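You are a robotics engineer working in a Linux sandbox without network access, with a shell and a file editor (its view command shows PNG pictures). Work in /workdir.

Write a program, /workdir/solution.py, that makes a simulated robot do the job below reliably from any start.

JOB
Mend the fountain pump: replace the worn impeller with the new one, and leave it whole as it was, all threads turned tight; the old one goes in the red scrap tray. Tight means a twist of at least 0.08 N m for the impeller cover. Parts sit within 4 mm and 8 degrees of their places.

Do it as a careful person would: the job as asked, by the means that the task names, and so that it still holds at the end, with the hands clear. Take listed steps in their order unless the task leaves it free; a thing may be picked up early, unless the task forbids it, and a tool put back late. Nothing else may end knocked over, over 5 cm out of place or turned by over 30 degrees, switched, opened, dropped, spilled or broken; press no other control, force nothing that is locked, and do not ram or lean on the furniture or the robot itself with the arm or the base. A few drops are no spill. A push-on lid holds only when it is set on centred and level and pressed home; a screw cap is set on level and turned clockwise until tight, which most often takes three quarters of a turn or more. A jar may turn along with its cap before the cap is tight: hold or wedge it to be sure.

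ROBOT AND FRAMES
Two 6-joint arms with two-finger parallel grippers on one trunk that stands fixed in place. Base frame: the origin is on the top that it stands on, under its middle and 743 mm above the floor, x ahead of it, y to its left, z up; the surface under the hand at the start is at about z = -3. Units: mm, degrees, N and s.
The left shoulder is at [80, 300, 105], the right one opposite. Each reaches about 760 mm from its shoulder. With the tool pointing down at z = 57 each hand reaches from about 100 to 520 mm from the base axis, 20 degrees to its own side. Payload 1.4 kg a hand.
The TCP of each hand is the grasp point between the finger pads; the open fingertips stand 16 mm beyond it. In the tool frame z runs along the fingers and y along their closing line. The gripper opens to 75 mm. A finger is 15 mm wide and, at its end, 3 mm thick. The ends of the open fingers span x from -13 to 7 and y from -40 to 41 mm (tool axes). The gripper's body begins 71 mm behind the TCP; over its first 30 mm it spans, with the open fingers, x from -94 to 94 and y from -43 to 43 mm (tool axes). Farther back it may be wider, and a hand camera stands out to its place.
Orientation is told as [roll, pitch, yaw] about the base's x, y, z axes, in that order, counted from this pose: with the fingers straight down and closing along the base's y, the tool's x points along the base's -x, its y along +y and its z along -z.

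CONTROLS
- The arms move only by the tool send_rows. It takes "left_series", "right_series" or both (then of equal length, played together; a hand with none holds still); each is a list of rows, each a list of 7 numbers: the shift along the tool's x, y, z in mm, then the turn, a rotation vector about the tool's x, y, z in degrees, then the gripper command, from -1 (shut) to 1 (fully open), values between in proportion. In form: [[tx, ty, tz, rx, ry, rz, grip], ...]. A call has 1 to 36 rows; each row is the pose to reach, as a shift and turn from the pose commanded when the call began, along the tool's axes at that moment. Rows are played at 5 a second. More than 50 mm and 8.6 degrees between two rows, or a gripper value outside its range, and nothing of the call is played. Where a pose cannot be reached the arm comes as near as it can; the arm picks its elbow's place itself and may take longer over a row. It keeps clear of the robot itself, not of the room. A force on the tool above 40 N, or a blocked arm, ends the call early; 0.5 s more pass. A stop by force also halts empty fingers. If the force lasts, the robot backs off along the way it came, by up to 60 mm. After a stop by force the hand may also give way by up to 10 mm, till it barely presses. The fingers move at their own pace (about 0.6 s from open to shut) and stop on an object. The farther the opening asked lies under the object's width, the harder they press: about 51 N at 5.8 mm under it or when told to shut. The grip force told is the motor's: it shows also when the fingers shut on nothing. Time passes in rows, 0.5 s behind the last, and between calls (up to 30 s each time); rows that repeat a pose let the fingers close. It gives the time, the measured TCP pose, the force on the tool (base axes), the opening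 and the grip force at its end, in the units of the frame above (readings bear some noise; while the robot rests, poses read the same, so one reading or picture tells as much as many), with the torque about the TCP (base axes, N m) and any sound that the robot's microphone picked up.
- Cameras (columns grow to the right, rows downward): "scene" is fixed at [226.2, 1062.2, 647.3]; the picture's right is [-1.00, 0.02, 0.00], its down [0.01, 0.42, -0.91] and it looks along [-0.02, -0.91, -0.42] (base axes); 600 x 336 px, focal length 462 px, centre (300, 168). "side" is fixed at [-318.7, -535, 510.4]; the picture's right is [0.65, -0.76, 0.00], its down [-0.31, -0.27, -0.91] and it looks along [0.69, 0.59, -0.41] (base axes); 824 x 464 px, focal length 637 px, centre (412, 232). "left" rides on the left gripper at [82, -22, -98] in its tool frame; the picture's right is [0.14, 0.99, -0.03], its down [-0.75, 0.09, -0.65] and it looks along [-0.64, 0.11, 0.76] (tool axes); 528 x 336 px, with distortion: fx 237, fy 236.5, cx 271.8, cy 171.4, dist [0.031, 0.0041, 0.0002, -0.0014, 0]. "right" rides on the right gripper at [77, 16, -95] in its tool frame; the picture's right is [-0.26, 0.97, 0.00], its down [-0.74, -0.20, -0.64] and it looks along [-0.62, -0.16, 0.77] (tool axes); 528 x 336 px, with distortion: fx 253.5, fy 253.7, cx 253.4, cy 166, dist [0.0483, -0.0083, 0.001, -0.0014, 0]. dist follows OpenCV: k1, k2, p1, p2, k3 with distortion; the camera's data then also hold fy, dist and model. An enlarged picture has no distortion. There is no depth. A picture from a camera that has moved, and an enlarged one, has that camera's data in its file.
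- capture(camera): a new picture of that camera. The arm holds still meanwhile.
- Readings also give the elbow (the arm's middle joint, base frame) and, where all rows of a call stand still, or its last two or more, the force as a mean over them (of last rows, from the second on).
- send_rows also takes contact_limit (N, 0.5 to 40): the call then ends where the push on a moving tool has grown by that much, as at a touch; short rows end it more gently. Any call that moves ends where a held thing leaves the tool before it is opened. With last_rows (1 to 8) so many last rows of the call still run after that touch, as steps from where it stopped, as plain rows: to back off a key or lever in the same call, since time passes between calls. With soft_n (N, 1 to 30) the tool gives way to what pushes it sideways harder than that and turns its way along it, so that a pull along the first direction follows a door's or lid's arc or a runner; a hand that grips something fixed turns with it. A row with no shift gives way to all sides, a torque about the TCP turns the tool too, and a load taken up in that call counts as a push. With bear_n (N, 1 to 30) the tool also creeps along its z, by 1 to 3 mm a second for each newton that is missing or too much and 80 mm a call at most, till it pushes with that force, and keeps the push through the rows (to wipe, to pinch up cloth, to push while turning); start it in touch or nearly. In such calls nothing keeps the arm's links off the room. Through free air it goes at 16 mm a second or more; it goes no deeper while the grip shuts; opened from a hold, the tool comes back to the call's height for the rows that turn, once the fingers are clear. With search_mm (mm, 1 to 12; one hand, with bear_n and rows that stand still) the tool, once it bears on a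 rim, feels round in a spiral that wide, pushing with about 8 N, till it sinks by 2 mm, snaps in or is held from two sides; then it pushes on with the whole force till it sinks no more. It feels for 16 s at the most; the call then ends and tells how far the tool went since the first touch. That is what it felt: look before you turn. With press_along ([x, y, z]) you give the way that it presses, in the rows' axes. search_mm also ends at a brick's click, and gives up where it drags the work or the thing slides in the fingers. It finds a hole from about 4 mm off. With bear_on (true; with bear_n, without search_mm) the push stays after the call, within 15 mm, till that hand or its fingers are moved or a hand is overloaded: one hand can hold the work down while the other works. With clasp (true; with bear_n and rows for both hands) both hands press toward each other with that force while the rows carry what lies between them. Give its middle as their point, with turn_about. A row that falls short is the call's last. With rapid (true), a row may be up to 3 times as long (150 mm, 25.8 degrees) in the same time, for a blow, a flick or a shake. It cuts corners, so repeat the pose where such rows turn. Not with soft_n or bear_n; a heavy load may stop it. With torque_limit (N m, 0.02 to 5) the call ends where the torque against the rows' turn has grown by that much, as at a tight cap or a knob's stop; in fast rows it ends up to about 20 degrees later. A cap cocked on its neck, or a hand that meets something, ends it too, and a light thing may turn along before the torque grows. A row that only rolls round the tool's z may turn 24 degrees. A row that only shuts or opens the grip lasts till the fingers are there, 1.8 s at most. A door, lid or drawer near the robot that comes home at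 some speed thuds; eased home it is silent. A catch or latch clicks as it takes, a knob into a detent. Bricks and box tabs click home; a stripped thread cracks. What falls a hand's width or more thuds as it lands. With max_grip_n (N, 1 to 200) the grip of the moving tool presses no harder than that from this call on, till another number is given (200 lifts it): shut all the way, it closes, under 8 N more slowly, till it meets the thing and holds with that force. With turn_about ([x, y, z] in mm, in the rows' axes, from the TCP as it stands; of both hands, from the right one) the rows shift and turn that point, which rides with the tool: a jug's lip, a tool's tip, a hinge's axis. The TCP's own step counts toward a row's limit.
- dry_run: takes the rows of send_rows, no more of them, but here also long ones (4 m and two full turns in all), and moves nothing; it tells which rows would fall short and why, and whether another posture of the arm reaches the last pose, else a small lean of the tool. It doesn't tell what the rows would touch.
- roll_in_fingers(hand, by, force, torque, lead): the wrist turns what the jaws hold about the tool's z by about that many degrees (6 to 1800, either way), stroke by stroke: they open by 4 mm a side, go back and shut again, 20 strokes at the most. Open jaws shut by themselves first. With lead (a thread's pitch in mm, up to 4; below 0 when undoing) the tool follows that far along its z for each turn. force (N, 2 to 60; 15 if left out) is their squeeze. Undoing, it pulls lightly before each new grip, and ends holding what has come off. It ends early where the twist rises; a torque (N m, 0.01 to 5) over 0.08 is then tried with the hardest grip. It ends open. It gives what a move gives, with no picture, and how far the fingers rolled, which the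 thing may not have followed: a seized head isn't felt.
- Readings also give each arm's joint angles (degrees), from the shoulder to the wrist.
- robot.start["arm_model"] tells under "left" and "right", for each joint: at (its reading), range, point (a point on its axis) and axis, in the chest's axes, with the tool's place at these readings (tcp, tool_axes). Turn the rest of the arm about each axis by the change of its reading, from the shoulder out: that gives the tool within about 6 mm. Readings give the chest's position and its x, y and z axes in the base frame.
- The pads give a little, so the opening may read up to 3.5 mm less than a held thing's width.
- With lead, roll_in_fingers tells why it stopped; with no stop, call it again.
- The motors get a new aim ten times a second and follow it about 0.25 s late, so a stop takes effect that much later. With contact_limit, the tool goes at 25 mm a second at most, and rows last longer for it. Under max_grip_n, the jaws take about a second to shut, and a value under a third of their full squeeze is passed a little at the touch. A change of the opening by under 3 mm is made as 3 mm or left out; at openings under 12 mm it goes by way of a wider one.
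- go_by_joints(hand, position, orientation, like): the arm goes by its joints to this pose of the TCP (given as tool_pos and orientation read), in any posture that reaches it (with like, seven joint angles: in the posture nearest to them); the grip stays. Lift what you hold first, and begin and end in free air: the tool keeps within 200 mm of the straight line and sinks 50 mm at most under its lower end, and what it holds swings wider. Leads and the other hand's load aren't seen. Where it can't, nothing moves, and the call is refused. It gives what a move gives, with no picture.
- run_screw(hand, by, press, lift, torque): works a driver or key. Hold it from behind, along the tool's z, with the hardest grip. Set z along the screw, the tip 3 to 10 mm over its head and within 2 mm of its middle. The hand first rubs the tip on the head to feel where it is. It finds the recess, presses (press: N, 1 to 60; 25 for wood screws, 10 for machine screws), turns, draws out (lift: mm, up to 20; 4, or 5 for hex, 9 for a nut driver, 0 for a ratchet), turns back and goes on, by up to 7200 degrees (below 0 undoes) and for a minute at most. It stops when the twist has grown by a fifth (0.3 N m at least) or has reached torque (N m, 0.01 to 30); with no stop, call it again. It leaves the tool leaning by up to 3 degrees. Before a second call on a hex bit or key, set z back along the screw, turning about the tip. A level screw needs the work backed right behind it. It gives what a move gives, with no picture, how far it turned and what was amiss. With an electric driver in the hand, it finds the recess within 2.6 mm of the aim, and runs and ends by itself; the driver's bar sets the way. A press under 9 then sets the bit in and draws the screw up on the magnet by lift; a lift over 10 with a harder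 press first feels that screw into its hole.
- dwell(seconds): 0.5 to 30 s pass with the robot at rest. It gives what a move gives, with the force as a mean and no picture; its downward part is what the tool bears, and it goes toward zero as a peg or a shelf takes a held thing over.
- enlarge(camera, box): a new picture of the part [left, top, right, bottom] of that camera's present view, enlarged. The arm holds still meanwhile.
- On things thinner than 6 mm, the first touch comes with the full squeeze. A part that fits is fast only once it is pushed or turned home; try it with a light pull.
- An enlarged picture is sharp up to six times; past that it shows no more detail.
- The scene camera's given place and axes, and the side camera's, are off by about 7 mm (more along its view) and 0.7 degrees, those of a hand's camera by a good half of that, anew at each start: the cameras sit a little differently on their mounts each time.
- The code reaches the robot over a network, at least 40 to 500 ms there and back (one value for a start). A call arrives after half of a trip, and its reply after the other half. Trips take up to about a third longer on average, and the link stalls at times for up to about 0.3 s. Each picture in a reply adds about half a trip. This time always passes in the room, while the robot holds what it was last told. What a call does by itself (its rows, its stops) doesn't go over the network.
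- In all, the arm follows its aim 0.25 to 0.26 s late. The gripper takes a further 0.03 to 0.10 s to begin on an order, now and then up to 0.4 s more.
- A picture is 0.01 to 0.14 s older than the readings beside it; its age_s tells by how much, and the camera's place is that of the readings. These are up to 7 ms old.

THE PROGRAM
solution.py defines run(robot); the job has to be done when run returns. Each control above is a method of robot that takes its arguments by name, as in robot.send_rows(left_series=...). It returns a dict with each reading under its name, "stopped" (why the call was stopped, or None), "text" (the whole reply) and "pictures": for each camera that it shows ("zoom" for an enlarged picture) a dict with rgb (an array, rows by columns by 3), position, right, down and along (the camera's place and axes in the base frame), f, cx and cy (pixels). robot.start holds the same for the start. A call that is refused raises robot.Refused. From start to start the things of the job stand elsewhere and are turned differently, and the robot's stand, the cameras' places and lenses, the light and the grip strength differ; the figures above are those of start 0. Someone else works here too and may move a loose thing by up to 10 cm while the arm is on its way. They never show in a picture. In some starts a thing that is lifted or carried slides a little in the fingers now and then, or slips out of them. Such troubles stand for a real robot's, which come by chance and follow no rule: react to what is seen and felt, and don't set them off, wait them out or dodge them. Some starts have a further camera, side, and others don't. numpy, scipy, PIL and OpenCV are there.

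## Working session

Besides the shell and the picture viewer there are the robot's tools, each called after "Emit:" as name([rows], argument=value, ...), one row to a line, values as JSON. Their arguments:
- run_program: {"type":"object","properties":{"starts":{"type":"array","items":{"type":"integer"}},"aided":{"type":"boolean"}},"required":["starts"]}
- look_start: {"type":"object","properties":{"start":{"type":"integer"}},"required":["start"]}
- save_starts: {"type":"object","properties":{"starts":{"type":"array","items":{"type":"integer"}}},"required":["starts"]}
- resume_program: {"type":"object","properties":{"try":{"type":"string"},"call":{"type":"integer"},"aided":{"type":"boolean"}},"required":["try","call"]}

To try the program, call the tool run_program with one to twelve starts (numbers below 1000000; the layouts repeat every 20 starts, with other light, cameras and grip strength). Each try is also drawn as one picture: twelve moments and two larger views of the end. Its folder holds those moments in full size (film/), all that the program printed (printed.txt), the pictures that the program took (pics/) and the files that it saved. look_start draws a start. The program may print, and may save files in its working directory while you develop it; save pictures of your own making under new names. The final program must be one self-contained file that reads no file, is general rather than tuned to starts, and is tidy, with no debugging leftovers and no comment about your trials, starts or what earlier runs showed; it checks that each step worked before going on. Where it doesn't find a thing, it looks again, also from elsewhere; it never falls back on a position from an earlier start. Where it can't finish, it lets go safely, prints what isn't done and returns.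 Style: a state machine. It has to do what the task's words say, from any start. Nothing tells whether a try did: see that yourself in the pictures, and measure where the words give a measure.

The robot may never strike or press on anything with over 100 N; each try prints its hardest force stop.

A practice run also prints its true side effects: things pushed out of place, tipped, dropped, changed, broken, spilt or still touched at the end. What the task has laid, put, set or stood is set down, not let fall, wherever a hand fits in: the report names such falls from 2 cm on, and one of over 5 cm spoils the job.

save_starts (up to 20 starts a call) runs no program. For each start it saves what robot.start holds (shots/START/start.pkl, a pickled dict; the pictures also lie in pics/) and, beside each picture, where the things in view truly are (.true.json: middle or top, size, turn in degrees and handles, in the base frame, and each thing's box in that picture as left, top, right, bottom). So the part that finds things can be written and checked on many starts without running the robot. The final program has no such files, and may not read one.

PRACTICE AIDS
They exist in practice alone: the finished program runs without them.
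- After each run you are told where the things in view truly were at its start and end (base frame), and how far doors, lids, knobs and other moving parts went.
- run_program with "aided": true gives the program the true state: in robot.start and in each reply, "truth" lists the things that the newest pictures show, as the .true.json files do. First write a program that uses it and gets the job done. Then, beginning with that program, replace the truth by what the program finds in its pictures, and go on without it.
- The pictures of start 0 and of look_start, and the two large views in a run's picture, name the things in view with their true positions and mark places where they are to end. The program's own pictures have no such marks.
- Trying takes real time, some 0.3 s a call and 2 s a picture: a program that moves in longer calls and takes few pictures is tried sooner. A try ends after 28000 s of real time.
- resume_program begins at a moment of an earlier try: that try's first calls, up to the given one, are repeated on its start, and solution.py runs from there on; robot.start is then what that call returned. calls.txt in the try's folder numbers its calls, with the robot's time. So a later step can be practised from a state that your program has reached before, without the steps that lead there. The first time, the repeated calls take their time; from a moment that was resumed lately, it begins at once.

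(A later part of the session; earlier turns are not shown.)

```bash
cd /workdir && cat src/h_hand.py | head -300
```

```text
# ------------------------------------------------------------------- hands

FOUND = 0.33    # least quality of a fit that counts as a sighting where a thing is expected
SURE = 0.45     # the same where it is not
PLAIN = 0.6     # the same to look no further
LEANS = (15, 20, 25, 30, 35)
YAWS = (0, 20, -20, 40, -40, 65, -65, 90, -90)


class Hand:
    """An arm with its camera, and what it can do with one part."""

    def __init__(self, link, side, bench):
        self.arm = Arm(link, side)
        self.eye = Eye(self.arm)
        self.bench = bench
        self.calibrated = False
        self.part = None    # what the fingers hold
        self.grasp = None   # its pose in the tool's frame
        self.fumbles = 0    # grips in a row that have failed

    @property
    def held(self):
        return self.arm.pose @ self.grasp

    def distance(self, point):
        return norm((point - self.arm.foot)[:2])

    # -- moving

    def body(self, opening):
        """Points, in the tool's frame, all over the fingers, gripper, camera and held part."""
        fingers = [np.vstack(np.linspace(c[:-4], c[4:], 5)) for c in finger_corners(opening)]
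        points = [*fingers, box_corners((-94, -70, -45), range(-80, 81, 20), (-70,)),
                  box_corners((20, 45, 70, 100), (-38, 0, 38), (-80,))]
        if self.part:
            points.append(self.grasp.at(self.part.hull))
        return np.vstack(points)

    def is_free(self, pose, skip=()):
        """Whether the arm reaches a pose, and the hand could open there without touching a thing."""
        points = pose.at(self.body(self.gape(self.part)))
        return self.bench.clearance(points, [TRAY, *skip], -np.inf) > 5 and self.arm.solve(pose) is not None

    def lifted(self, pose, height):
        """Joint angles that raise a pose by a height, leaning the hand outward if it has to."""
        sideways = np.cross(unit((pose.p - self.arm.foot) * [1, 1, 0]), UP)
        for lean in range(0, 50, 8):
            q = self.arm.solve(Pose(pose.p + max(height, 0) * UP, turn(lean * sideways) @ pose.R), margin=1)
            if q is not None:
                return q
        return None

    def travel(self, goal):
        """Go to a pose by the lowest way that stays well clear of the things."""
        arm, body = self.arm, self.body(self.arm.opening)
        ends, last = (arm.pose, goal), arm.solve(goal, margin=1)
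        if last is None:
            raise Setback(f"the {arm.side} hand cannot reach {goal.p.round()}")
        gaps = [self.bench.clearance(end.at(body)) for end in ends]
        best, most = None, -12
        for level in range(85 if norm((goal.p - ends[0].p)[:2]) > 90 else 10, 220, 25):
            up, down = ([self.lifted(end, height) for height in np.arange(level - end.at(body)[:, 2].min(), 0, -40)]
                        for end in ends)
            stops = [q for q in (arm.joints, *up[::-1], *down, last) if q is not None]
            path = [q for a, b in zip(stops, stops[1:]) for q in np.linspace(a, b, 2 + int(abs(b - a).max() / 4.5))[1:]]
            spare = min(self.bench.clearance(pose.at(body))
                        - min(22, *(gap + 0.2 * norm(pose.p - end.p) for gap, end in zip(gaps, ends)))
                        for pose in map(arm.forward, path))
            if spare > most:
                best, most = path, spare
            if spare > -3:
                break
        if best is None:
            raise Setback(f"the {arm.side} hand has no clear way to {goal.p.round()}")
        arm.follow(best)

    def lookout(self, bearing, reach, height, lean):
        """A pose some degrees round toward the other arm, or None."""
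        point = self.arm.foot + turn(-np.sign(self.arm.foot[1]) * bearing * UP) @ [reach, 0, height]
        poses = (self.arm.stance(point, lean + more) for more in range(0, 30, 5))
        return next((pose for pose in poses if self.arm.solve(pose) is not None), None)

    def rest(self):
        goal = self.lookout(-5, 200, 195, 20)
        if norm(goal.p - self.arm.pose.p) > 30:
            self.travel(goal)

    # -- looking

    def screens(self, part, hand):
        held = [(self.part.shape, hand @ self.grasp)] if self.part not in (None, part) else []
        return self.bench.screens(part) + held

    def vantage(self, part, place, distance, leans=(15, 25, 35, 45), yaws=(0, 30, -30, 60, -60), gap=15):
        """A pose from which the camera sees a part well, or None."""
        centre, body = place.at([0, 0, part.height / 2]), self.body(self.arm.opening)
        best, most = None, 0.45
        for yaw, lean, (slant, aside) in product(yaws, leans, ((24, 0), (20, 0.35), (20, -0.35))):
            sight = unit(np.array([-np.tan(np.radians(slant)), aside, 1]))
            R = self.arm.stance(centre, lean, yaw).R
            pose = Pose(centre - R @ (self.eye.lens.camera.p * [1, 0, 1] + distance * sight), R)
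            view = self.eye.placed(self.eye.lens, pose, self.screens(part, pose))
            points, pixels, _, _ = view.edges(part.shape, place, part.shape.width / 6)
            seen = (view.contains(pixels, 8) & ~view.blind(points)).mean()
            room = min(self.bench.clearance(pose.at(body)), pose.at(body)[:, 2].min() - COVER.height)
            if seen > most and room > gap and self.arm.solve(pose) is not None:
                best, most = pose, seen + 0.1
        return best

    def face(self, part, place=None):
        """Go to where the camera sees a part."""
        for distance in np.array([0, 40, 90, 160]) + 160 + 1.3 * part.radius:
            pose = self.vantage(part, place or self.bench.places[part], distance)
            if pose:
                return self.travel(pose)
        raise Setback(f"the {self.arm.side} hand has no view of the {part.name}")

    def close_up(self, part, place, slack):
        radius = np.hypot(part.radius, part.height / 2) + slack
        return self.eye.look(place.at([0, 0, part.height / 2]), max(radius, 28), self.screens(part, self.arm.pose))

    def measure(self, part, guess, reach, tilt=0.4, rise=2.0):
        return self.close_up(part, guess, reach + 2 * rise).locate(part.shape, guess, reach, tilt, rise)

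    def sight(self, part, reach):
        """Look for a part close to where it was, tipped a little if need be; returns the fit if it is there."""
        place = self.bench.places[part]
        seated = part in self.bench.stack and part is not COVER
        fit = self.measure(part, place, reach, 0.4 if place.tilt < 1 else 3, 0.5 if seated else 2)
        if fit.quality < SURE and self.bench.is_loose(part):
            tipped = self.measure(part, place, reach + 6, 8)
            if tipped.quality > max(SURE, fit.quality + 0.08):
                fit = tipped
        if fit.quality < FOUND:
            return None
        self.bench.note(part, fit.pose)
        return fit

    def candidates(self, part, fallen):
        """Fits of a part at the likeliest places in all that the camera sees now."""
        screens = self.screens(part, self.arm.pose)
        view = self.eye.look(screens=screens)
        dev_view(view, "search")  #DEV
        reach, tilt, rise = (7, 1, 4) if self.calibrated else (15, 4, 14)
        for attitudes, tiles in product(part.attitudes(fallen), self.bench.surfaces(part, fallen)):
            guesses = [guess for guess in view.scan(part.shape, attitudes, tiles)
                       if not self.bench.rules_out(part, guess)]
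            for point in spaced(map(part.footing, guesses), min(part.radius + 10, 60), 4 if len(tiles) > 9 else 2):
                close = self.eye.look(point + part.height / 2 * UP, part.radius + 55, screens)
                dev_view(close, "close")  #DEV
                fits = [close.locate(part.shape, guess, reach, tilt if guess.upright else 5, rise)
                        for guess in close.scan(part.shape, attitudes, point[None])[:2 + len(attitudes) // 8]]
                yield best_of(fit for fit in fits if not self.bench.rules_out(part, fit.pose))

    def spot(self, part, fallen):
        """Look for a part in all that the camera sees now; returns the best fit if it is there."""
        least, fits = FOUND if part is TRAY else SURE, []
        for fit in filter(None, self.candidates(part, fallen)):
            if fit.quality > (PLAIN if self.bench.is_loose(part) else least):
                return fit
            fits.append(fit)
        if fallen and fits and best_of(fits).quality < least:
            fits.append(self.measure(part, best_of(fits).pose, 16, tilt=8))
        return best_of(fit for fit in fits if fit.quality > least)

    def sees_hold(self):
        """See how the part lies in the fingers, where it may have slid down. Returns whether it was made out."""
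        part, held = self.part, self.held
        if self.arm.opening < 5:
            raise Setback(f"the {part.name} has slipped out of the fingers")
        fit = self.measure(part, held, 4, 1.5, 1)
        if fit.quality < SURE:
            view = self.close_up(part, held.shifted(-12 * UP), 22)
            fit = best_of([fit, *(view.locate(part.shape, held.shifted(-drop * UP), 10, 4, 3)
                                  for drop in range(0, 33, 8))])
            fit = best_of([fit, view.locate(part.shape, fit.pose, 8, 8, 2)])
        if fit.quality > FOUND:
            self.grasp = self.arm.pose.inverse @ fit.pose
        return fit.quality > FOUND

    def check_hold(self):
        if not self.sees_hold():
            raise Setback(f"the {self.part.name} is not in the fingers as it should be")

    def check_firm_hold(self):
        self.check_hold()
        if self.grasp.inverse.at(TIP)[2] > self.part.hold + self.part.radius / 4 + 2:
            raise Setback(f"the {self.part.name} has slid in the fingers")

    def calibrate(self):
        """Learn how the arm and camera lie off their readings, from views of the fitted cage."""
        cage, fingers = self.bench.places[CAGE], self.eye.find_fingers()
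        views = []

        def take_in(snap, q, *doubt):
            hand = self.arm.forward(q + self.arm.offsets)
            fit = self.eye.placed(snap, hand).locate(CAGE.shape, cage, *doubt)
            return [(q, (hand @ self.eye.mount).inverse @ fit.pose.raised(45))] * int(fit.quality > FOUND)

        sightings = []
        for lean, yaw, nearest in ((20, 0, 300), (15, 0, 190), (15, 55, 180), (5, 100, 175),
                                   (15, -55, 180), (5, -100, 175), (30, 0, 175), (35, 0, 290)):
            poses = (self.vantage(CAGE, cage, distance, (lean, lean + 8, lean + 16), (yaw, 0.6 * yaw),
                                  gap=12 if sightings else 40) for distance in range(nearest, 330, 20))
            pose = next(filter(None, poses), None)
            if pose is None:
                continue
            self.travel(pose)
            snap = self.eye.snap(self.arm.pose.inverse.at(cage.at([0, 0, 35])), 60 if sightings else 85)
            views.append((snap, self.arm.read_joints()))
            sightings += take_in(*views[-1], *((12, 1.7, 5) if sightings else (40, 4, 12)))
            if sightings:
                self.eye.calibrate(sightings, fingers, cage.at([0, 0, 45]))
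        sightings = [sighting for view in views for sighting in take_in(*view, 5, 1.5, 3)]
        self.calibrated = len(sightings) >= max(3, len(views) - 2) and fingers is not None
        if self.calibrated:
            self.eye.calibrate(sightings, fingers, cage.at([0, 0, 45]))

    # -- gripping

    def gape(self, part):
        return min(2 * part.radius + 22, Arm.WIDEST)

    def plan_grip(self, part, lift, then, turns=None):
        """The hand's pose for a grip on an upright part, from which it can rise by lift and reach other places.

        turns are the headings that the fingers may close along; any will do if there are none.
        """
        arm, place = self.arm, self.bench.places[part]
        point, body = place.at([0, 0, part.hold]), self.body(self.gape(part))
        yaws = YAWS if turns is None else sorted(
            (wrap(angle - 90 - heading(point - arm.foot), 180) for angle in turns), key=abs)
        skip = [part, *self.bench.stack[1:]] if self.bench.on_shaft(place) else [part]
        widest = 2 if self.bench.on_shaft(place) else 12
        ways = [*product((widest, 0), yaws, LEANS), *product((0, -5), yaws, (*LEANS, 8, 0, -8))]
        for gap, yaw, lean in ways:
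            pose = arm.stance(point, lean, yaw)
            stops = [[pose.shifted(-5 * UP)], [pose.shifted((lift + 12) * UP)]]
            stops += [[arm.stance(other + part.hold * UP, lean, angle) for angle in YAWS] for other in then]
            if (self.bench.clearance(pose.at(body), skip, floor=-np.inf) > gap
                    and all(any(arm.solve(way) is not None for way in stop) for stop in stops)):
                return pose
        return None

    def plan_turn(self, part, spots, tilts):
        """A grip on a fallen part, a spot for it, and the hand's turn that leaves it there at one of the tilts.

        Where it is left lying, it lies so that a grip from its top, which can stand it up, is open.
        """
        arm, place = self.arm, self.bench.places[part]
        body = self.body(self.gape(part))
        body = body[body[:, 2] < TIP[2] - 1]

        def works(pose, floor=0):
            skip = [part, TRAY] if self.bench.in_tray(pose.at(TIP) * [1, 1, 0]) else [part]
            return (pose.tilt > 125 and self.bench.clearance(pose.at(body), skip, floor + 2) > 0
                    and all(arm.solve(pose.shifted(height * UP)) is not None for height in (60, -8)))

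        def grips(angles):
            turns = (turn([0, -angle, 0]) @ turn(UP * half) @ FINGERS_DOWN for angle in angles for half in (0, 180))
            return [Pose(part.waist * UP - R @ (TIP - 5 * UP), R) for R in turns]

        footing = part.footing(place)
        bearings = range(0, 360, 30) if place.tilt > 160 else [heading(place.axis)]
        rests = [part.resting(place.tilt, bearing).shifted(footing) for bearing in bearings]
        starts, steep, plans = [], grips([55]), []
        for roll in (0, 14, -14, 28, -28):
            for grip in grips(range(0, 181, 5)):
                poses = sorted((rest.spun(roll) @ grip for rest in rests), key=lambda pose: -pose.axis[0])
                starts += [(pose, grip) for pose in poses if works(pose, min(0, footing[2]))][:1]
            if starts:
                break
        for tilt, away, spot in product(tilts, sorted(range(-180, 180, 15), key=abs), spots):
            bearing = heading(arm.foot - spot) + away
            end, lying = (part.resting(angle, bearing).shifted(spot) for angle in (tilt, part.lying))
            ways = [(pose, end @ grip) for pose, grip in starts if works(end @ grip)]
            if ways:
                first, last = max(ways, key=lambda way: min(pose.tilt for pose in way))
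                plans.append((first, spot, last.R))
                if part is WORN or abs(tilt - 90) > 60 or any(works(lying @ grip) for grip in steep):
                    return plans[-1]
        return plans[0] if plans else None

    def plan_shove(self, part):
        """The ends of a push with the shut fingers that takes a hemmed-in part out into the open, or None."""
        place, body = self.bench.places[part], self.body(0)
        floor = part.footing(place)[2]
        middle = np.r_[place.at([0, 0, part.height / 2])[:2], floor + 6]
        hull = place.at(part.hull)

        def rooms(way):
            return np.array([self.bench.clearance(hull + far * way, [part], -np.inf) for far in range(0, 121, 20)])

        ways = [turn(UP * angle)[0] for angle in range(0, 360, 10)]
        ways = [way for way in ways if rooms(way)[1:5].min() > min(rooms(way)[0] - 3, 8) and floor < DECK / 2]
        for way in sorted(ways, key=lambda way: -np.minimum(rooms(way), 80).sum()):
            behind = ((middle - hull) @ way).max() + 12
            for more, yaw, lean in product((0, 15), YAWS, (15, 0, 30, -12)):
                first = self.arm.stance(middle - (behind + more) * way, lean, yaw)
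```

```bash
cd /workdir && cat src/h_hand.py | sed -n 300,547p; cat src/g_bench.py
```

```text
                first = self.arm.stance(middle - (behind + more) * way, lean, yaw)
                poses = [first.shifted(far * way) for far in np.linspace(0, more + 70, 4)]
                if (all(self.bench.clearance(pose.at(body), [part][:step], floor) > 2 for step, pose in enumerate(poses))
                        and all(self.arm.solve(pose.shifted(height * UP)) is not None
                                for pose in poses for height in (0, 80))):
                    return first, poses[-1]
        return None

    def shove(self, part, first, last):
        self.arm.open(4)
        self.travel(first.shifted(self.headroom(part, first) * UP))
        self.arm.line(first, step=8)
        self.arm.line(last, step=2.5, free=False)
        self.bench.note(part, self.bench.places[part].shifted(55 * unit(last.p - first.p)))
        self.arm.line(self.arm.pose.shifted(self.headroom(part, last) * UP), step=8)

    def headroom(self, part, pose):
        """How far the hand has to rise from a pose for its fingers to be clear of a part."""
        return part.span(self.bench.places[part])[1] + 17 - pose.at(TIP)[2]

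    def seize(self, part, pose):
        """Bring the open fingers round a part, at the pose planned for it, and shut them."""
        places, waist = self.bench.places, part.waist * UP
        offset = pose.at(TIP) - places[part].at(waist)
        self.arm.open(self.gape(part))
        self.travel(pose.shifted(self.headroom(part, pose) * UP))
        for height in (7, 0):
            if not self.sight(part, 6):
                raise Setback(f"the {part.name} is no longer where it was")
            point = places[part].at(waist) + offset + height * UP
            if height:
                self.arm.line(Pose(point - pose.R @ TIP, pose.R), step=8)
            self.arm.settle(TIP, point, across=0.9, height=3 if height else 1.3)
        self.close_on(part)

    def close_on(self, part):
        before = self.arm.pose
        self.arm.shut(part.squeeze)
        dev_log("  shut on", part.name, self.arm.opening, "hand moved", self.arm.pose.p - before.p)  #DEV
        if not -4.5 < self.arm.opening - 2 * part.radius < 1.5:
            self.fumbles += 1
            raise Setback(f"the fingers did not close on the {part.name}")
        self.fumbles = 0
        grasp = before.inverse @ self.bench.places[part]
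        self.part, self.grasp = part, grasp.shifted(-grasp.at(part.waist * UP) * [0, 1, 0])

    def comes_up(self, height):
        """Whether the held part follows a light pull."""
        before = self.arm.pose
        self.arm.line(before.shifted(height * UP), step=3, free=False)
        risen = self.arm.pose.p[2] - before.p[2]
        dev_log("  pull", height, risen)  #DEV
        self.arm.ease()
        return risen > 0.6 * height

    def lift(self, height):
        """Take the held part straight up, pulling harder if it sits tight."""
        goal = self.arm.pose.shifted(height * UP)
        for more in (0, 20, 40):
            self.arm.line(goal.shifted(more * UP), step=5, free=False)
            if self.arm.pose.p[2] > goal.p[2] - 9:
                self.bench.take(self.part)
                self.arm.ease()
                return self.check_hold()
        raise Setback(f"the {self.part.name} does not come up")

    # -- setting down

    def resting(self, point, R):
        """The hand's pose, turned by R, that rests the held part on a point."""
        return Pose(point - self.part.footing(Pose(np.zeros(3), R) @ self.grasp), R)

    def carrying(self, point, yaw=0):
        """The hand's pose, at a yaw, that stands the held part upright on a point."""
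        R = swing(self.held.axis, UP) @ self.arm.pose.R
        return self.resting(point, turn(UP * (heading(point - self.arm.foot) + yaw + 90 - heading(R[:, 1]))) @ R)

    def fitting(self, point):
        """The same at the pump, with the part turned as it was there, as far as the arm allows."""
        seat = self.bench.seat(self.part)
        off = wrap(heading((self.carrying(point) @ self.grasp).inverse.R @ seat.R[:, 0]), self.part.shape.period or 360)
        ends = seat.p - 10 * UP, self.bench.mouth(self.part) + 25 * UP
        yaws = (yaw for yaw in np.linspace(np.clip(off, -40, 40), 0, 5)
                if all(self.is_free(self.carrying(end, yaw), self.bench.stack) for end in ends))
        return self.carrying(point, next(yaws, 0))

    def lower(self, goal, most):
        """Go straight down to a pose, pushing harder, up to most, where the held part drags.

        Returns whether the hand got there or the part snapped in.
        """
        force = 0
        for _ in range(30):
            left = self.arm.pose.p[2] - goal.p[2]
            if left < 0 or "snap" in self.arm.line(goal.shifted((left - 6) * UP), step=2.5,
                                                   force=-force * UP, free=False):
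                return True
            dev_log("   lower", force, self.arm.pose.p - goal.p, "F", self.arm.reading("wrist_force"), level=2)  #DEV
            if self.arm.pose.p[2] - goal.p[2] > left - 2 - force / 10:
                if force >= most:
                    break
                force = min(most, 2 * force + 3, force + 6)
        return False

    def release(self):
        """Let go of the part where it rests, and rise clear of it."""
        part = self.part
        self.arm.ease()
        self.bench.note(part, self.held)
        self.part = None
        self.arm.open(self.gape(part))
        above = self.arm.pose.shifted(self.headroom(part, self.arm.pose) * UP)
        if self.arm.solve(above) is None:
            above = self.arm.stance(above.at(TIP), 185 - above.tilt)
        self.arm.line(above, step=8)

    def set_down(self, point, R=None):
        """Rest the held part on a level surface, upright unless the hand's turn R is given, and let go of it."""
        def poses(height):
            if R is not None:
                return [self.resting(point + height * UP, R)]
            return [*(self.carrying(point + height * UP, yaw) for yaw in YAWS),
                    self.resting(point + height * UP, self.arm.stance(point, 20).R)]

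        free = [self.is_free(low) and self.is_free(high) for low, high in zip(poses(-8), poses(50))]
        choice = np.argmax(free)
        self.travel(poses(30)[choice])
        self.sees_hold()
        self.arm.line(poses(8)[choice], step=8)
        self.lower(poses(-25)[choice], 2)
        dev_log("  down", self.part.footing(self.held) - point)  #DEV
        if self.part.footing(self.held)[2] > point[2] + 9:
            raise Setback(f"the {self.part.name} does not get down to its place")
        self.release()

    def spots(self, part, *others):
        """Places where this hand has room to set a part down, within reach of the other hands too."""
        body = self.body(self.gape(part))
        spots = self.bench.free_spots(part, [hand.arm.foot for hand in (self, *others)])
        poses = (self.arm.stance(spot + part.hold * UP, LEANS[0]) for spot in spots)
        return spaced((spot for spot, pose in zip(spots, poses)
                       if self.bench.clearance(pose.at(body), [part], floor=-np.inf) > 15), 45, 6)

    def bareness(self, spot):
        """The share of the table round a spot that the camera shows bare."""
        self.face(PATCH, Pose(spot))
        view = self.eye.look(screens=self.screens(PATCH, self.arm.pose))
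        dev_view(view, "spot")  #DEV
        points, pixels, _, _ = view.edges(PATCH.shape, Pose(spot), 4)
        u, v = np.rint(pixels[view.contains(pixels) & ~view.blind(points)]).astype(int).T
        dev_log("  spot", spot, view.bare_map[v, u].mean())  #DEV
        return view.bare_map[v, u].mean()

    def park(self, *others):
        """Set the held part down on a bare piece of the table, where the other hands reach it too."""
        best, most = None, 0.7
        for spot in self.spots(self.part, *others):
            bareness = self.bareness(spot)
            if bareness > most:
                best, most = spot, bareness
            if most > 0.93:
                break
        if best is None:
            raise Setback(f"there is no bare place for the {self.part.name}")
        self.set_down(best)

    def withdraw(self):
        """Stop pushing and get clear of the work. A part that is well onto the shaft is left on it."""
        arm, part = self.arm, self.part
        arm.ease()
        if part and arm.opening < 5:
            self.bench.take(part)
            self.part = None
        if not self.part:
            if arm.grip < 0:
                arm.open(arm.opening + 22)
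        elif self.bench.on_shaft(self.held) and self.held.p[2] < DECK + part.mouth - 8:
            self.release()

    # -- working at the pump

    def thread(self, miss):
        """Start the held part onto the pump, aiming off the axis by miss. Returns whether it went on."""
        arm, part = self.arm, self.part
        self.check_firm_hold()
        arm.line(self.fitting(self.bench.mouth(part) + 7 * UP), step=6)
        for _ in range(2):
            self.check_hold()
            any(self.sight(other, 4) for other in self.bench.stack[:0:-1][:2])
            mouth = self.bench.mouth(part) + miss
            arm.settle(self.grasp.p, mouth + 5 * UP, across=0.35 + part.radius / 70, height=2.0)
        dev_log("  over mouth", self.held.p - mouth, np.degrees(self.held.axis[:2]))  #DEV
        dev_snap(self, "over")  #DEV
        q = arm.joints
        stroke = np.eye(6)[1] * (mouth[2] - 7 - self.held.p[2]) / arm.chain.slopes(q, self.grasp.p)[1][2, 1]
        arm.follow(list(np.linspace(q, q + stroke, 6)[1:]), free=False)
        self.lower(self.carrying(np.r_[self.held.p[:2], mouth[2] - 9], self.yaw), 14)
        arm.ease()
        self.check_hold()
        dev_log("  threaded", self.held.p - mouth, np.degrees(self.held.axis[:2]))  #DEV
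        return self.held.p[2] < mouth[2] - 4.5 and norm((self.held.p - mouth + miss)[:2]) < 4

    def press_home(self):
        """Lower the held part along the shaft and press it onto its seat. Returns whether it snapped in."""
        seat = self.carrying(self.bench.seat(self.part).p, self.yaw)
        if not self.lower(seat.shifted(7 * UP), 21):
            raise Setback(f"the {self.part.name} sticks on its way down")
        snapped = self.lower(seat.shifted(-40 * UP), self.part.push)
        self.arm.ease()
        self.check_hold()
        dev_log("  pressed", snapped, self.held.p - self.bench.seat(self.part).p, np.degrees(self.held.axis[:2]))  #DEV
        return snapped

    @property
    def yaw(self):
        """How far the hand is turned about the upright from pointing outward."""
        pose = self.arm.pose
        return wrap(heading(pose.R[:, 1]) - 90 - heading(pose.at(TIP) - self.arm.foot))

    def twist(self, by, force):
        """Turn the held cover along its thread, bearing down with a force. Returns the twist felt, in N m."""
        axis = np.r_[self.bench.seat(COVER).p[:2], self.held.p[2]]
        yaw = self.yaw
        path = self.arm.path([self.carrying(axis + UP * angle * LEAD / 360, yaw + angle)
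                              for angle in np.linspace(0, by, 3 + int(abs(by) / 7))[1:]])
        self.arm.follow(path, force=-force * UP, free=False)
        felt = (np.sign(path[-1] - path[0]) * (path[-1] - self.arm.joints) * Arm.STIFFNESS)[5]
        dev_log("   twist", round(yaw), by, felt, self.held.p - self.bench.seat(COVER).p, "M", self.arm.reading("wrist_torque")[2], level=2)  #DEV
        return felt

    def regrip(self, yaw):
        """Let go of the cover, turn the hand round it to a yaw and grip it again."""
        arm = self.arm
        arm.ease()
        self.bench.places[COVER] = self.held.levelled
        self.part = None
        arm.open()
        point = self.bench.seat(COVER).at([0, 0, COVER.hold + 5])
        yaws = np.linspace(self.yaw, yaw, 3 + int(abs(yaw - self.yaw) / 7))
        arm.follow(arm.path([arm.stance(point, LEANS[0], angle) for angle in yaws]))
        fit = self.sight(COVER, 5)
        if not fit:
            raise Setback(f"the {COVER.name} is no longer where it was")
        self.bench.places[COVER] = fit.pose.levelled
        arm.settle(TIP, fit.pose.at([0, 0, COVER.hold]), across=0.9, height=2)
        self.close_on(COVER)


# ------------------------------------------------------------------- bench

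class Bench:
    """What is known of the things on the table."""

    # The robot's mast and the feet of its arms, as drums (centre, radius, top).
    FIXTURES = [((0, 0), 58, 80), ((0, 0), 38, 135), ((-30, 0), 38, 220), ((-70, 0), 45, 400),
                *(((60, y), 55, 70) for y in (-370, -300, -230, 230, 300, 370))]

    def __init__(self):
        self.places = {}
        self.stack = [MOTOR, WELL, WORN, BUSH, COVER, CAGE]     # what shares the shaft's axis
        self.spins = {}     # how each part was turned on its seat
        self.failures = []  # where the part in question was thought to be when a step failed

    def seat(self, part):
        return Pose([*self.places[MOTOR].p[:2], DECK + part.seat], self.spins.get(part, np.eye(3)))

    def mouth(self, part):
        return self.seat(MOTOR).at([0, 0, part.mouth])

    def in_tray(self, point):
        return (abs(self.places[TRAY].inverse.at(point)) < (55, 40, 15)).all()

    def on_shaft(self, pose):
        return pose.upright and norm((pose.p - self.places[MOTOR].p)[:2]) < 7

    def is_loose(self, part):
        return part not in (*self.stack, TRAY, LEAFLET)

    def note(self, part, pose):
        """Take a sighting of a part. One part of the pump tells where the others are."""
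        self.places[part] = pose.levelled if pose.tilt < 3.5 else pose
        if part in self.stack:
            self.spins.setdefault(NEW if part is WORN else part, pose.levelled.R)
            for other in self.stack:
                R = self.places[other].R if other in self.places else np.eye(3)
                self.places[other] = Pose([*pose.p[:2], DECK + other.seat], R)

    def take(self, part):
        self.places.pop(part, None)
        if part in self.stack:
            self.stack.remove(part)

    def obstacles(self, skip=()):
        """Upright drums (centre, radius, top) that cover the things."""
        drums = list(self.FIXTURES)
        for part, pose in self.places.items():
            if part in skip:
                continue
            if part is LEAFLET:
                drums += [(pose.at([x + 50, y, 0])[:2], 60, min(1.75 * x + 55, part.height))
                          for x in range(0, 121, 40) for y in range(-165, 166, 55)]
                continue
            if part is MOTOR:
                centres, radius = box_corners(range(-18, 91, 27), (-21, 21), [0]), 26
                drums.append((pose.at(NOZZLE)[:2], 15, pose.at(NOZZLE)[2]))
            elif part is TRAY:
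                centres, radius = box_corners((-40, 0, 40), (-25, 25), [0]), 33
            else:
                centres, radius = np.outer([0.2, 0.8], part.height * UP), part.radius
            drums += [(centre[:2], radius, part.span(pose)[1]) for centre in pose.at(centres)]
        return drums

    def clearance(self, points, skip=(), floor=0):
        """The least gap between the points and the table or a thing on it."""
        centres, radii, tops = (np.array(column)[:, None] for column in zip(*self.obstacles(skip)))
        gaps = np.maximum(norm(points[:, :2] - centres) - radii, points[:, 2] - tops)
        return min(gaps.min(), points[:, 2].min() - floor)

    def screens(self, part):
        """The things that may hide a part."""
        return [(other.shape, pose) for other, pose in self.places.items()
                if other not in (part, WELL) and (other, part) != (TRAY, WORN)]

    def surfaces(self, part, fallen):
        """The tiles that a missing part may be on, surface by surface."""
        if part in self.stack:
            near = norm((TILES - self.places[part].p)[:, :2]) < 140 if part in self.places else ...
            return [TILES[near] + (DECK + part.seat) * UP]
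        if part is LEAFLET:
            return [TILES[(TILES[:, 0] > self.places[MOTOR].p[0]) & (abs(TILES[:, 1]) < 360)] + 2 * UP]
        if not fallen:
            return [TILES]
        deck = self.places[MOTOR].at(box_corners((-13, 37, 87), (-20, 20), [0]))
        tray = self.places[TRAY].at(box_corners((-25, 25), (-20, 20), [TRAY_FLOOR]))
        return [TILES, tray, deck] if part is WORN else [TILES, deck]

    def rules_out(self, part, pose):
        """Whether a sighting of a loose part lies where another one is, or where it has been missed too often."""
        middle = pose.at([0, 0, part.height / 2])
        taken = any(norm(place.at([0, 0, other.height / 2]) - middle) < 0.7 * (part.radius + other.radius)
                    for other, place in self.places.items() if other.lying and other is not part)
        return self.is_loose(part) and (taken or self.keeps_failing(pose))

    def keeps_failing(self, pose):
        return sum(norm(point - pose.p) < 25 for point in self.failures) > 3

    def distrust(self, part):
        """Count a failure against the place where a part is thought to be."""
        if part in self.places:
            self.failures.append(self.places[part].p)
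            if self.is_loose(part) and self.keeps_failing(self.places[part]):
                self.take(part)

    def free_spots(self, part, feet):
        """Places to set a part down that the arms which stand at the feet all reach; the best first."""
        spots = box_corners(range(150, 401 if LEAFLET in self.places else 301, 10), range(-400, 441, 10), [0])
        reaches = np.array([norm(spots - foot) for foot in feet])
        near, far = reaches.min(0), reaches.max(0)
        room = np.min([norm(spots[:, :2] - centre) - radius for centre, radius, _ in self.obstacles()], axis=0)
        cost = (norm(spots - self.places[MOTOR].p) / 10 + abs(far - 280) / 8 + np.maximum(far - 360, 0)
                + np.maximum(abs(spots) - (300, 380, 0), 0).sum(1) / 2 - np.minimum(room, 115))
        free = (near > 195) & (far < 430) & (room > part.radius + 22)
        return spots[free][np.argsort(cost[free])]
```

```bash
cd /workdir && cat src/a_head.py src/c_parts.py; cat dev/x_drop.py dev/build.py dev/t_case.py
```

```text
"""Replace the worn impeller of the fountain pump.

The pump is a stack on one upright shaft: impeller, bush, screw cover (which
carries the foam ring) and push-on strainer cage.  The arms are soft and lie
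off their readings, so each part, and each part in the fingers, is measured in
the hand's own camera by fitting a model of its edges.  Units: mm and degrees.
"""
from contextlib import suppress
from dataclasses import dataclass, field, replace
from functools import cached_property
from itertools import product

import cv2
import numpy as np
from scipy.optimize import least_squares
from scipy.spatial import ConvexHull
from scipy.spatial.transform import Rotation

# ---------------------------------------------------------------- geometry

UP = np.array([0.0, 0.0, 1.0])
FINGERS_DOWN = np.diag([-1.0, 1.0, -1.0])


def norm(v):
    return np.linalg.norm(v, axis=-1)


def unit(v):
    return v / norm(v)[..., None]


def turn(vector):
    """The rotation matrix of a rotation vector."""
    return cv2.Rodrigues(np.radians(np.asarray(vector, float)))[0]


def turn_vector(matrix):
    return Rotation.from_matrix(matrix).as_rotvec(degrees=True)


def angle_between(a, b):
    return np.degrees(np.arctan2(norm(np.cross(a, b)), a @ b))


def swing(a, b):
    """The shortest rotation that takes direction a to direction b."""
    axis = np.cross(a, b)
    return turn(axis / max(norm(axis), 1e-12) * angle_between(a, b))


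def heading(v):
    return np.degrees(np.arctan2(v[1], v[0]))


def wrap(angle, period=360):
    return (angle + period / 2) % period - period / 2


def spaced(points, gap, count):
    """The first few points that keep a gap from one another."""
    kept = []
    for point in points:
        if all(norm(point - other) > gap for other in kept):
            kept.append(point)
        if len(kept) == count:
            break
    return kept


@dataclass
class Pose:
    p: np.ndarray
    R: np.ndarray = field(default_factory=lambda: np.eye(3))

    def __post_init__(self):
        self.p = np.asarray(self.p, float)

    def __matmul__(self, other):
        return Pose(self.at(other.p), self.R @ other.R)

    @property
    def axis(self):
        return self.R[:, 2]

    @property
    def tilt(self):
        return angle_between(self.axis, UP)

    @property
    def upright(self):
        return self.tilt < 15

    @property
    def levelled(self):
        return Pose(self.p, turn(UP * heading(self.R[:, 0])))

    @property
    def inverse(self):
        return Pose(-self.R.T @ self.p, self.R.T)

    def at(self, points):
        return np.asarray(points, float) @ self.R.T + self.p

    def shifted(self, shift):
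        return Pose(self.p + shift, self.R)

    def raised(self, height):
        return self.shifted(height * self.axis)

    def spun(self, angle):
        return Pose(self.p, self.R @ turn(UP * angle))

    def turned(self, rotation, about):
        return Pose(about + rotation @ (self.p - about), rotation @ self.R)


# ------------------------------------------------------------------- parts

DECK = 66           # height of the pump's top over the table
SHAFT_TOP = 27      # height of the shaft's point over the deck
LEAD = 3            # pitch of the cover's thread
TRAY_FLOOR = 4      # height of the tray's floor over the table
NOZZLE = np.array([87, 0, 29.7])    # top of the outlet, in the pump's frame
TIP = np.array([1.0, 0.0, 16.0])    # between the fingertips, in the tool's frame


def finger_edges(opening):
    lines, blocks = [], []
    for side in (1, -1):
        a, b, c, d, e, f, g, h = [(x, side * (opening / 2 + y), z) for x, y, z in (
            (6.5, 0, 16), (-4.5, 0, 16), (6.5, 3.2, 15), (6.5, 6.5, -6),
            (-23.3, 0, -6), (6.5, 0, -6), (-23.3, 6.5, -6), (-4.5, 3.2, 15))]
        lines += [(a, b), (b, e), (c, d), (a, c)]
        blocks.append([a, b, c, d, e, f, g, h])
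    return Shape(30, lines=lines, blocks=blocks)


def finger_corners(opening):
    return [np.array([(x, side * (opening / 2 + y), z)
                      for z, back, thick in ((16, -4.5, 3), (-6, -24, 7), (-52, -94, 18), (-70, -94, 22))
                      for x in (6.5, back) for y in (0, thick)]) for side in (1, -1)]


def impeller_shape():
    """Its last 24 edges are those of the six vanes, four to a vane."""
    lines, blocks = [], []
    for angle in range(0, 360, 60):
        vane = Pose(np.zeros(3), turn(UP * angle))
        for y in (0.96, -0.96):
            lines += [vane.at([(5, y, 50), (16.5, y, 50)]), vane.at([(16.5, y, 38), (16.5, y, 50)])]
        blocks.append(vane.at(box_corners((0, 16.5), (-0.96, 0.96), (38, 50))))
    return Shape(33, rings=[(10.56, 0), (16.55, 35.5), (16.55, 38), (1.95, 50)],
                 drums=[(10.56, 0, 31), (16.55, 35.5, 38)], lines=lines, blocks=blocks, period=60)


def level_edges(x0, x1, y, z, corner=8):
    """The straight parts of a level rectangle with round corners."""
    return ([((x0 + corner, side, z), (x1 - corner, side, z)) for side in (y, -y)]
            + [((x, corner - y, z), (x, y - corner, z)) for x in (x0, x1)])


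def motor_shape():
    """Its origin is where the shaft leaves the deck; x points to the nozzle."""
    nozzle = [NOZZLE + 14.5 * turn(UP * angle)[0] for angle in range(0, 361, 30)]
    posts = [((x, y, -55), (x, y, -7)) for x in (-36.8, 108.8) for y in (-39.7, 39.7)]
    return Shape(110, lines=level_edges(-38.3, 110.3, 41, -2.7) + level_edges(-38.3, 110.3, 41, -59.6)
                 + posts + list(zip(nozzle, nozzle[1:])),
                 blocks=[box_corners((-36.8, 108.8), (-39.7, 39.7), (-59.6, -2.7))], period=360)


def tray_shape():
    return Shape(110, lines=level_edges(-65, 65, 50, 28) + level_edges(-62.3, 62.3, 47.3, 28)
                 + level_edges(-65, 65, 50, 1), blocks=[box_corners((-65, 65), (-50, 50), (0, 28))],
                 paint=("red", (50, 28, 28)), period=180)


def leaflet_shape():
    """The sheet's border and its printed frames. Its origin is the middle of its lower edge; it leans back along x."""
    sheet = Pose(np.zeros(3), turn([0, 30, 0]))
    lines = [[(0, y, 7), (0, y, 272)] for y in (-210, -102.5, 0, 102.5, 210)]
    lines += [[(0, -205, z), (0, 205, z)] for z in (1, 7, 139, 272)]
    return Shape(50, lines=sheet.at(lines), blocks=[sheet.at(box_corners((0, 3), (-210, 210), (0, 300)))])


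@dataclass(eq=False)
class Part:
    name: str
    shape: Shape
    radius: float
    height: float
    spins: range = range(1)     # turns about its axis in which it is looked for
    hold: float = 0     # height of the fingertips over its foot
    waist: float = 0    # where along its axis it is gripped when it has fallen over
    lying: float = 0    # its tilt when it lies on its side
    squeeze: float = 0  # grip force, N
    seat: float = 0     # height of its foot over the deck when it is fitted
    mouth: float = 0    # height over the deck at which its foot first meets the pump
    push: float = 0     # force that takes it home, N

    @cached_property
    def hull(self):
        return np.array([self.radius * turn(UP * angle)[0] + z * UP
                         for angle in range(0, 360, 45) for z in (0, self.height)])

    def span(self, pose):
        """The heights of its lowest and highest points."""
        heights = [pose.at([0, 0, z])[2] + side * radius * norm(pose.axis[:2])
                   for radius, z in (*self.shape.rings, (0, 0), (0, self.height)) for side in (1, -1)]
        return min(heights), max(heights)

    def footing(self, pose):
        """The point under its waist on the level surface that it would rest on."""
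        return np.r_[pose.at([0, 0, self.waist])[:2], self.span(pose)[0]]

    def resting(self, tilt, bearing):
        """Its pose with its footing at the origin and its top tipped toward a bearing."""
        R = turn(UP * bearing) @ turn([0, tilt, 0])
        return Pose(-self.footing(Pose(np.zeros(3), R)), R)

    def attitudes(self, fallen):
        """The ways in which it may stand and, if it may have fallen, those in which it may lie."""
        standing = [self.resting(0, spin) for spin in self.spins]
        lying = [self.resting(self.lying, bearing) for bearing in range(0, 360, 15)]
        lying += [self.resting(180, spin) for spin in self.spins if self.height > 2 * self.radius]
        return [standing, lying] if fallen else [standing]


CAGE = Part("strainer cage",
            Shape(58, rings=[(29, z) for z in (0, 11.9, 29.8, 36.9, 63.3, 66.8)],
                  drums=[(29, 0, 66.8)], paint=("green", (29, 0, 66.8))),
            radius=29, height=69, hold=37, waist=40, lying=90, squeeze=35, mouth=60, push=30)
COVER = Part("impeller cover",
             Shape(49, rings=[(24.5, 0), (24.5, 32.8), (22.4, 35.8), (22.4, 59.8), (13.7, 59.8)],
                   drums=[(24.5, 0, 32.8), (22.4, 35.8, 59.8)], paint=("blue", (22.4, 35.8, 59.8))),
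             radius=24.5, height=60, hold=9, waist=19, lying=90, squeeze=30, mouth=29, push=5)
BUSH = Part("shaft bush",
            Shape(16, rings=[(8, 0), (8, 13), (3.5, 13)], drums=[(8, 0, 13)], paint=("red", (8, 0, 13))),
            radius=8, height=13, hold=4.5, waist=7.5, lying=90, squeeze=25, seat=16, mouth=SHAFT_TOP, push=8)
WORN = Part("worn impeller", impeller_shape(), radius=16.5, height=50, spins=range(0, 60, 15),
            hold=40.5, waist=37, lying=81, squeeze=35, seat=-34, mouth=SHAFT_TOP, push=10)
NEW = replace(WORN, name="new impeller", shape=impeller_shape())
WELL = Part("shaft", Shape(41, rings=[(20.56, 0), (20.56, 3), (18.1, 3), (11.4, -1)], drums=[(1.54, 0, 25.5)]),
            radius=20.5, height=SHAFT_TOP)
MOTOR = Part("pump", motor_shape(), radius=110, height=0)
TRAY = Part("scrap tray", tray_shape(), radius=80, height=28, spins=range(0, 180, 15))
LEAFLET = Part("leaflet", leaflet_shape(), radius=210, height=262, spins=range(-27, 28, 3))
PATCH = Part("table", Shape(80, rings=[(radius, 0) for radius in range(4, 41, 6)]), radius=40, height=0)
for _p in (CAGE, COVER, BUSH, WORN, NEW, WELL, MOTOR, TRAY, LEAFLET): _p.shape.name = _p.name.split()[0 if _p in (WORN, NEW) else -1]  #DEV



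def run(robot):
    import zlib
    rng=np.random.default_rng(zlib.crc32(repr((robot.start['left_tool_pos'],robot.start['right_tool_pos'])).encode()))
    job=Job(robot)
    todo={int(k) for k in rng.choice(DROP_STEPS,DROP_N,replace=False)}
    print('drops planned',[f'{STEPS[k][0]} {STEPS[k][1].name}' for k in sorted(todo)])
    follow=Arm.follow
    def dropping(self,path,force=(0,0,0),free=True):
        k=8-len(job.steps); hand=next(h for h in job.hands if h.arm is self)
        if free and hand.part and k in todo and len(path)>3:
            todo.discard(k); n=int(rng.integers(1,max(2,int(.6*len(path)))))
            follow(self,path[:n],free=False)
            dev_log('DROP',hand.part.name,hand.held.p); print('drop',hand.part.name,hand.held.p.round())
            self.open(self.opening+8); self.shut(30); self.send([self.aim]*10); self.aim=self.read_joints()
            raise Setback('the held thing left the tool')
        return follow(self,path,force,free)
    Arm.follow=dropping
    job.run()
DROP_STEPS=[0,1,2,4,5,6,7]; DROP_N=2
"""build.py dev [extra files] | final"""
import sys,glob
src=''.join(open(f).read() for f in sorted(glob.glob('/workdir/src/*.py')))
if sys.argv[1]=='final':
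    out=''.join(l for l in src.splitlines(True) if '#DEV' not in l).rstrip('\n')+'\n'
else:
    out=src+open('/workdir/dev/devlog.py').read()+'DEV.on=True\n'+''.join(open(f).read() for f in sys.argv[2:])
open('/workdir/solution.py','w').write(out); compile(out,'solution.py','exec')
from lib import *
import collections
def load(run,k=-1,name='locate'):
    f=sorted(glob.glob(f'/workdir/runs/{run}/state_*_{name}.txt'))[k] if isinstance(k,int) else f'/workdir/runs/{run}/state_{k}.txt'
    d=eval(open(f).read().replace('np.True_','True').replace('np.False_','False'))
    class R: start=pickle.load(open('/workdir/shots/0/start.pkl','rb'))
    R.start['arm_model']=d['arm_model']; R.start['chest position']=d['chest']
    return dev_restore(R,d)
if __name__=='__main__':
  for run,k in (('027_start64','342_recover'),('027_start69','208_recover'),('027_start72','162_recover'),('027_start77','123_recover'),('027_start70',-2)):
    j=load(run,k); p=j.part; x=j.bench.places[p]; print(run,p.name,x.p,round(x.tilt),round(heading(x.axis)),{o.name[-6:]:v.p[:2].round().tolist() for o,v in j.bench.places.items()})
    for h in j.hands:
        if x.upright: continue
        C=collections.Counter(); body=h.body(h.gape(p)); body=body[body[:,2]<15]
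        for b in (range(0,360,30) if x.tilt>160 else [heading(x.axis)]):
          for roll in (0,14,-14,28,-28):
            for a in range(0,-181,-5):
                for half in (0,180):
                    R=turn([0,a,0])@turn(UP*half)@FINGERS_DOWN; pose=p.resting(x.tilt,b).shifted(p.footing(x)).spun(roll)@Pose(p.waist*UP-R@(TIP-5*UP),R)
                    if pose.tilt>125: C[half,bool(j.bench.clearance(pose.at(body),[p])>2),h.arm.solve(pose.shifted(60*UP)) is not None,h.arm.solve(pose.shifted(-8*UP)) is not None]+=1
        print('  ',h.arm.side,round(h.distance(x.p)),len(h.spots(p)),dict(C))
  print(h.arm.chain.limits)
```

```bash
cd /workdir && cat src/e_arm.py
```

```text
# -------------------------------------------------------------------- arms

class Setback(Exception):
    """A step did not work."""


class Link:
    """The robot's controls and its newest readings."""

    def __init__(self, robot):
        self.robot, self.readings = robot, dict(robot.start)

    def call(self, control, **arguments):
        try:
            reply = getattr(self.robot, control)(**arguments)
        except self.robot.Refused as refusal:
            raise Setback(f"{control} was refused: {refusal}") from refusal
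        self.readings.update(reply)
        dev_reply(control, arguments, reply)  #DEV
        return reply


class Chain:
    """The kinematics of an arm's six moving joints."""

    JOINTS = [0, 1, 3, 4, 5, 6]
    # Balls (x, y, z, radius) round the camera and the gripper, grown by the upper arm's half thickness.
    BALLS = np.array([(80, 20, -95, 48), (80, -20, -95, 48), (-30, 29, -78, 80), (-30, -29, -78, 80)])

    def __init__(self, model, chest):
        self.home, self.limits, pivots, axes = (
            np.array(model[key], float)[self.JOINTS] for key in ("at", "range", "point", "axis"))
        self.pivots, self.axes = pivots + chest, unit(axes)
        tool_axes = Rotation.from_matrix(np.transpose(model["tool_axes"])).as_matrix()
        self.tool = Pose(np.add(model["tcp"], chest), tool_axes)

    def links(self, q):
        link, links = Pose(np.zeros(3)), []
        for pivot, axis, angle in zip(self.pivots, self.axes, q - self.home):
            rotation = turn(axis * angle)
            link = link @ Pose(pivot - rotation @ pivot, rotation)
            links.append(link)
        return links

    def forward(self, q):
        return self.links(q)[-1] @ self.tool

    def room(self, q):
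        """The gap between the hand and its own upper arm and shoulder."""
        links = self.links(q)
        balls, shoulder = (links[-1] @ self.tool).at(self.BALLS[:, :3]), links[0].at(self.pivots[1])
        gaps = []
        for end, thicker in ((links[1].at(self.pivots[2]), 0), (self.pivots[0] * [1, 1, 0], 20)):
            limb = end - shoulder
            along = np.clip((balls - shoulder) @ limb / (limb @ limb), 0, 1)
            gaps.append(norm(balls - shoulder - np.outer(along, limb)) - self.BALLS[:, 3] - thicker)
        return np.min(gaps)

    def slopes(self, q, point=(0, 0, 0)):
        """The tool's pose, and the shift and turn of a point on it for a degree of each joint."""
        links = self.links(q)
        pose = links[-1] @ self.tool
        axes = np.array([link.R @ axis for link, axis in zip(links, self.axes)])
        pivots = np.array([link.at(pivot) for link, pivot in zip(links, self.pivots)])
        return pose, np.c_[np.radians(np.cross(axes, pose.at(point) - pivots)), axes].T

    def solve(self, goal, near=None, margin=0.0):
        """Joint angles for a pose, or None if it is out of reach."""
        q = np.array(self.home if near is None else near)
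        if near is None:
            bearing = heading(goal.p - self.pivots[0])
            q[0] = bearing * self.axes[0, 2]
            q[5] = wrap(heading(goal.R[:, 1]) - 90 - bearing) * self.axes[5, 2]
        for _ in range(30):
            pose, slopes = self.slopes(q)
            error = np.r_[goal.p - pose.p, turn_vector(goal.R @ pose.R.T)]
            if abs(error).max() < 1e-3:
                inside = (q > self.limits[:, 0] + margin) & (q < self.limits[:, 1] - margin)
                return q if inside.all() else None
            step = np.linalg.solve(slopes.T @ slopes + 1e-4 * np.eye(6), slopes.T @ error)
            q += step * min(1, 20 / abs(step).max())
        return None


class Arm:
    """Moves one arm in the work frame, which is upright and has z = 0 on the table."""

    FRICTION = np.array([0.3, 0.9, 0.75, 0.68, 0.65, 0.52])     # lag of each moving joint
    STIFFNESS = np.array([1.4, 1.4, 1.4, 0.175, 0.175, 0.175])  # N m for a degree of lag
    WIDEST = 75

    def __init__(self, link, side):
        self.link, self.side = link, side
        self.chain = Chain(link.readings["arm_model"][side], np.array(link.readings["chest position"]))
        self.offsets = np.zeros(6)  # true joint angles less their readings
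        self.shift = np.zeros(3)    # from the base frame to the work frame
        self.aim = self.read_joints()
        self.grip = 1.0

    def reading(self, name):
        return self.link.readings[f"{self.side}_{name}"]

    def read_pose(self):
        tilt = Rotation.from_euler("xyz", self.reading("orientation"), degrees=True)
        return Pose(self.reading("tool_pos"), tilt.as_matrix() @ FINGERS_DOWN)

    def read_joints(self):
        angles = np.array(self.reading("joint angles"), float)[Chain.JOINTS]
        finer = self.chain.solve(self.read_pose(), angles, margin=-20)
        return angles if finer is None else finer

    @property
    def joints(self):
        return self.read_joints() + self.offsets

    @property
    def pose(self):
        return self.forward(self.joints)

    @property
    def opening(self):
        return self.reading("grip_width")

    @property
    def foot(self):
        return (self.chain.pivots[0] + self.shift) * [1, 1, 0]

    def forward(self, q):
        return self.chain.forward(q).shifted(self.shift)

    def solve(self, pose, near=None, margin=3.0):
        q = self.chain.solve(pose.shifted(-self.shift), near, margin=-20)
        if q is None or q[2] < 25 or self.chain.room(q - self.offsets) < 3 * margin:
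            return None
        low, high = self.chain.limits.T + self.offsets
        return q if ((q > low + margin) & (q < high - margin)).all() else None

    def stance(self, point, lean, yaw=0):
        """The hand with its fingertips at a point, pointing outward by lean, then turned by yaw."""
        R = turn(UP * (heading(point - self.foot) + yaw)) @ turn([0, -lean, 0]) @ FINGERS_DOWN
        return Pose(point - R @ TIP, R)

    def send(self, aims, **options):
        """Play motor aims as rows. Returns the text of the replies."""
        poses = [self.chain.forward(self.aim)]
        for last, aim in zip([self.aim, *aims], aims):
            stride = poses[-1].inverse @ self.chain.forward(aim)
            count = 1 + int(max(norm(stride.p) / 42, norm(turn_vector(stride.R)) / 7.8))
            poses += [self.chain.forward(q) for q in np.linspace(last, aim, count + 1)[1:]]
        text = ""
        for first in range(0, len(poses) - 1, 36):
            steps = [poses[first].inverse @ pose for pose in poses[first + 1:first + 37]]
            rows = [np.r_[step.p, turn_vector(step.R), self.grip].tolist() for step in steps]
            reply = self.link.call("send_rows", **{f"{self.side}_series": rows}, **options)
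            if reply["stopped"]:
                self.aim = self.read_joints()
                raise Setback(f"the {self.side} arm was stopped: {reply['stopped']}")
            text += reply["text"]
        self.aim = np.array(aims[-1])
        return text

    def follow(self, path, force=(0, 0, 0), free=True):
        """Go along a path of joint angles, leading each joint by its friction, and ease off there.

        force is borne on the work on the way. Moves through free air also show
        how far the motors' aim has strayed from the one reckoned here.
        """
        start = last = self.joints
        lead, aims = np.zeros(6), []
        for q in path:
            moving = abs(q - last) > 0.04
            lead = np.where(moving, np.sign(q - last) * self.FRICTION, lead)
            last = np.where(moving, q, last)
            torques = np.degrees(np.asarray(force) @ self.chain.slopes(q, TIP)[1][:3]) / 1000
            aims.append(q - self.offsets + lead + torques / self.STIFFNESS)
        if not free:
            return self.send(aims + aims[-1:])
        text = self.send(aims + 2 * aims[-1:] + [aims[-1] - lead])
        missed = self.joints - path[-1]
        self.aim += (abs(path[-1] - start) > 0.04) * (missed - 0.7 * np.clip(missed, -1.2, 1.2))
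        dev_log("    missed", missed, level=2)  #DEV
        if "out of reach" in text and abs(missed).max() > 2:
            raise Setback(f"the {self.side} arm fell short of its aim")
        return text

    def ease(self):
        """Stop pushing: aim where the arm is."""
        self.send([self.read_joints()])

    def path(self, poses):
        path = [self.joints]
        for pose in poses:
            path.append(self.solve(pose, path[-1], margin=0.5))
            if path[-1] is None:
                raise Setback(f"the {self.side} hand cannot reach {pose.p.round()}")
        return path[1:]

    def line(self, goal, step=12.0, **options):
        start = self.pose
        twist = turn_vector(goal.R @ start.R.T)
        count = 1 + int(max(norm(goal.p - start.p) / step, norm(twist) / 5))
        poses = [Pose(start.p + t * (goal.p - start.p), turn(t * twist) @ start.R)
                 for t in np.linspace(0, 1, count + 1)[1:]]
        return self.follow(self.path(poses), **options)

    def settle(self, point, target, across, height):
        """Bring a point of the hand onto a close target, by the shoulder and the smooth wrist."""
        for _ in range(8):
            q, used = self.joints, [1, 3, 4]
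            slopes = self.chain.slopes(q, point)[1][:3, used]
            step = np.linalg.solve(slopes, target - self.forward(q).at(point))
            needed = abs(step) * norm(slopes.T) > (height, across, across)
            dev_log("   settle", target - self.forward(q).at(point), level=2)  #DEV
            if not needed.any():
                break
            q[used] += np.clip(step * needed, -4, 4)
            self.follow([q])

    def open(self, opening=WIDEST):
        self.grip = min(1.0, 2 * opening / self.WIDEST - 1)
        self.send([self.read_joints()] * 2)

    def shut(self, force):
        self.grip = -1.0
        self.send([self.aim] * 2, max_grip_n=force)
```

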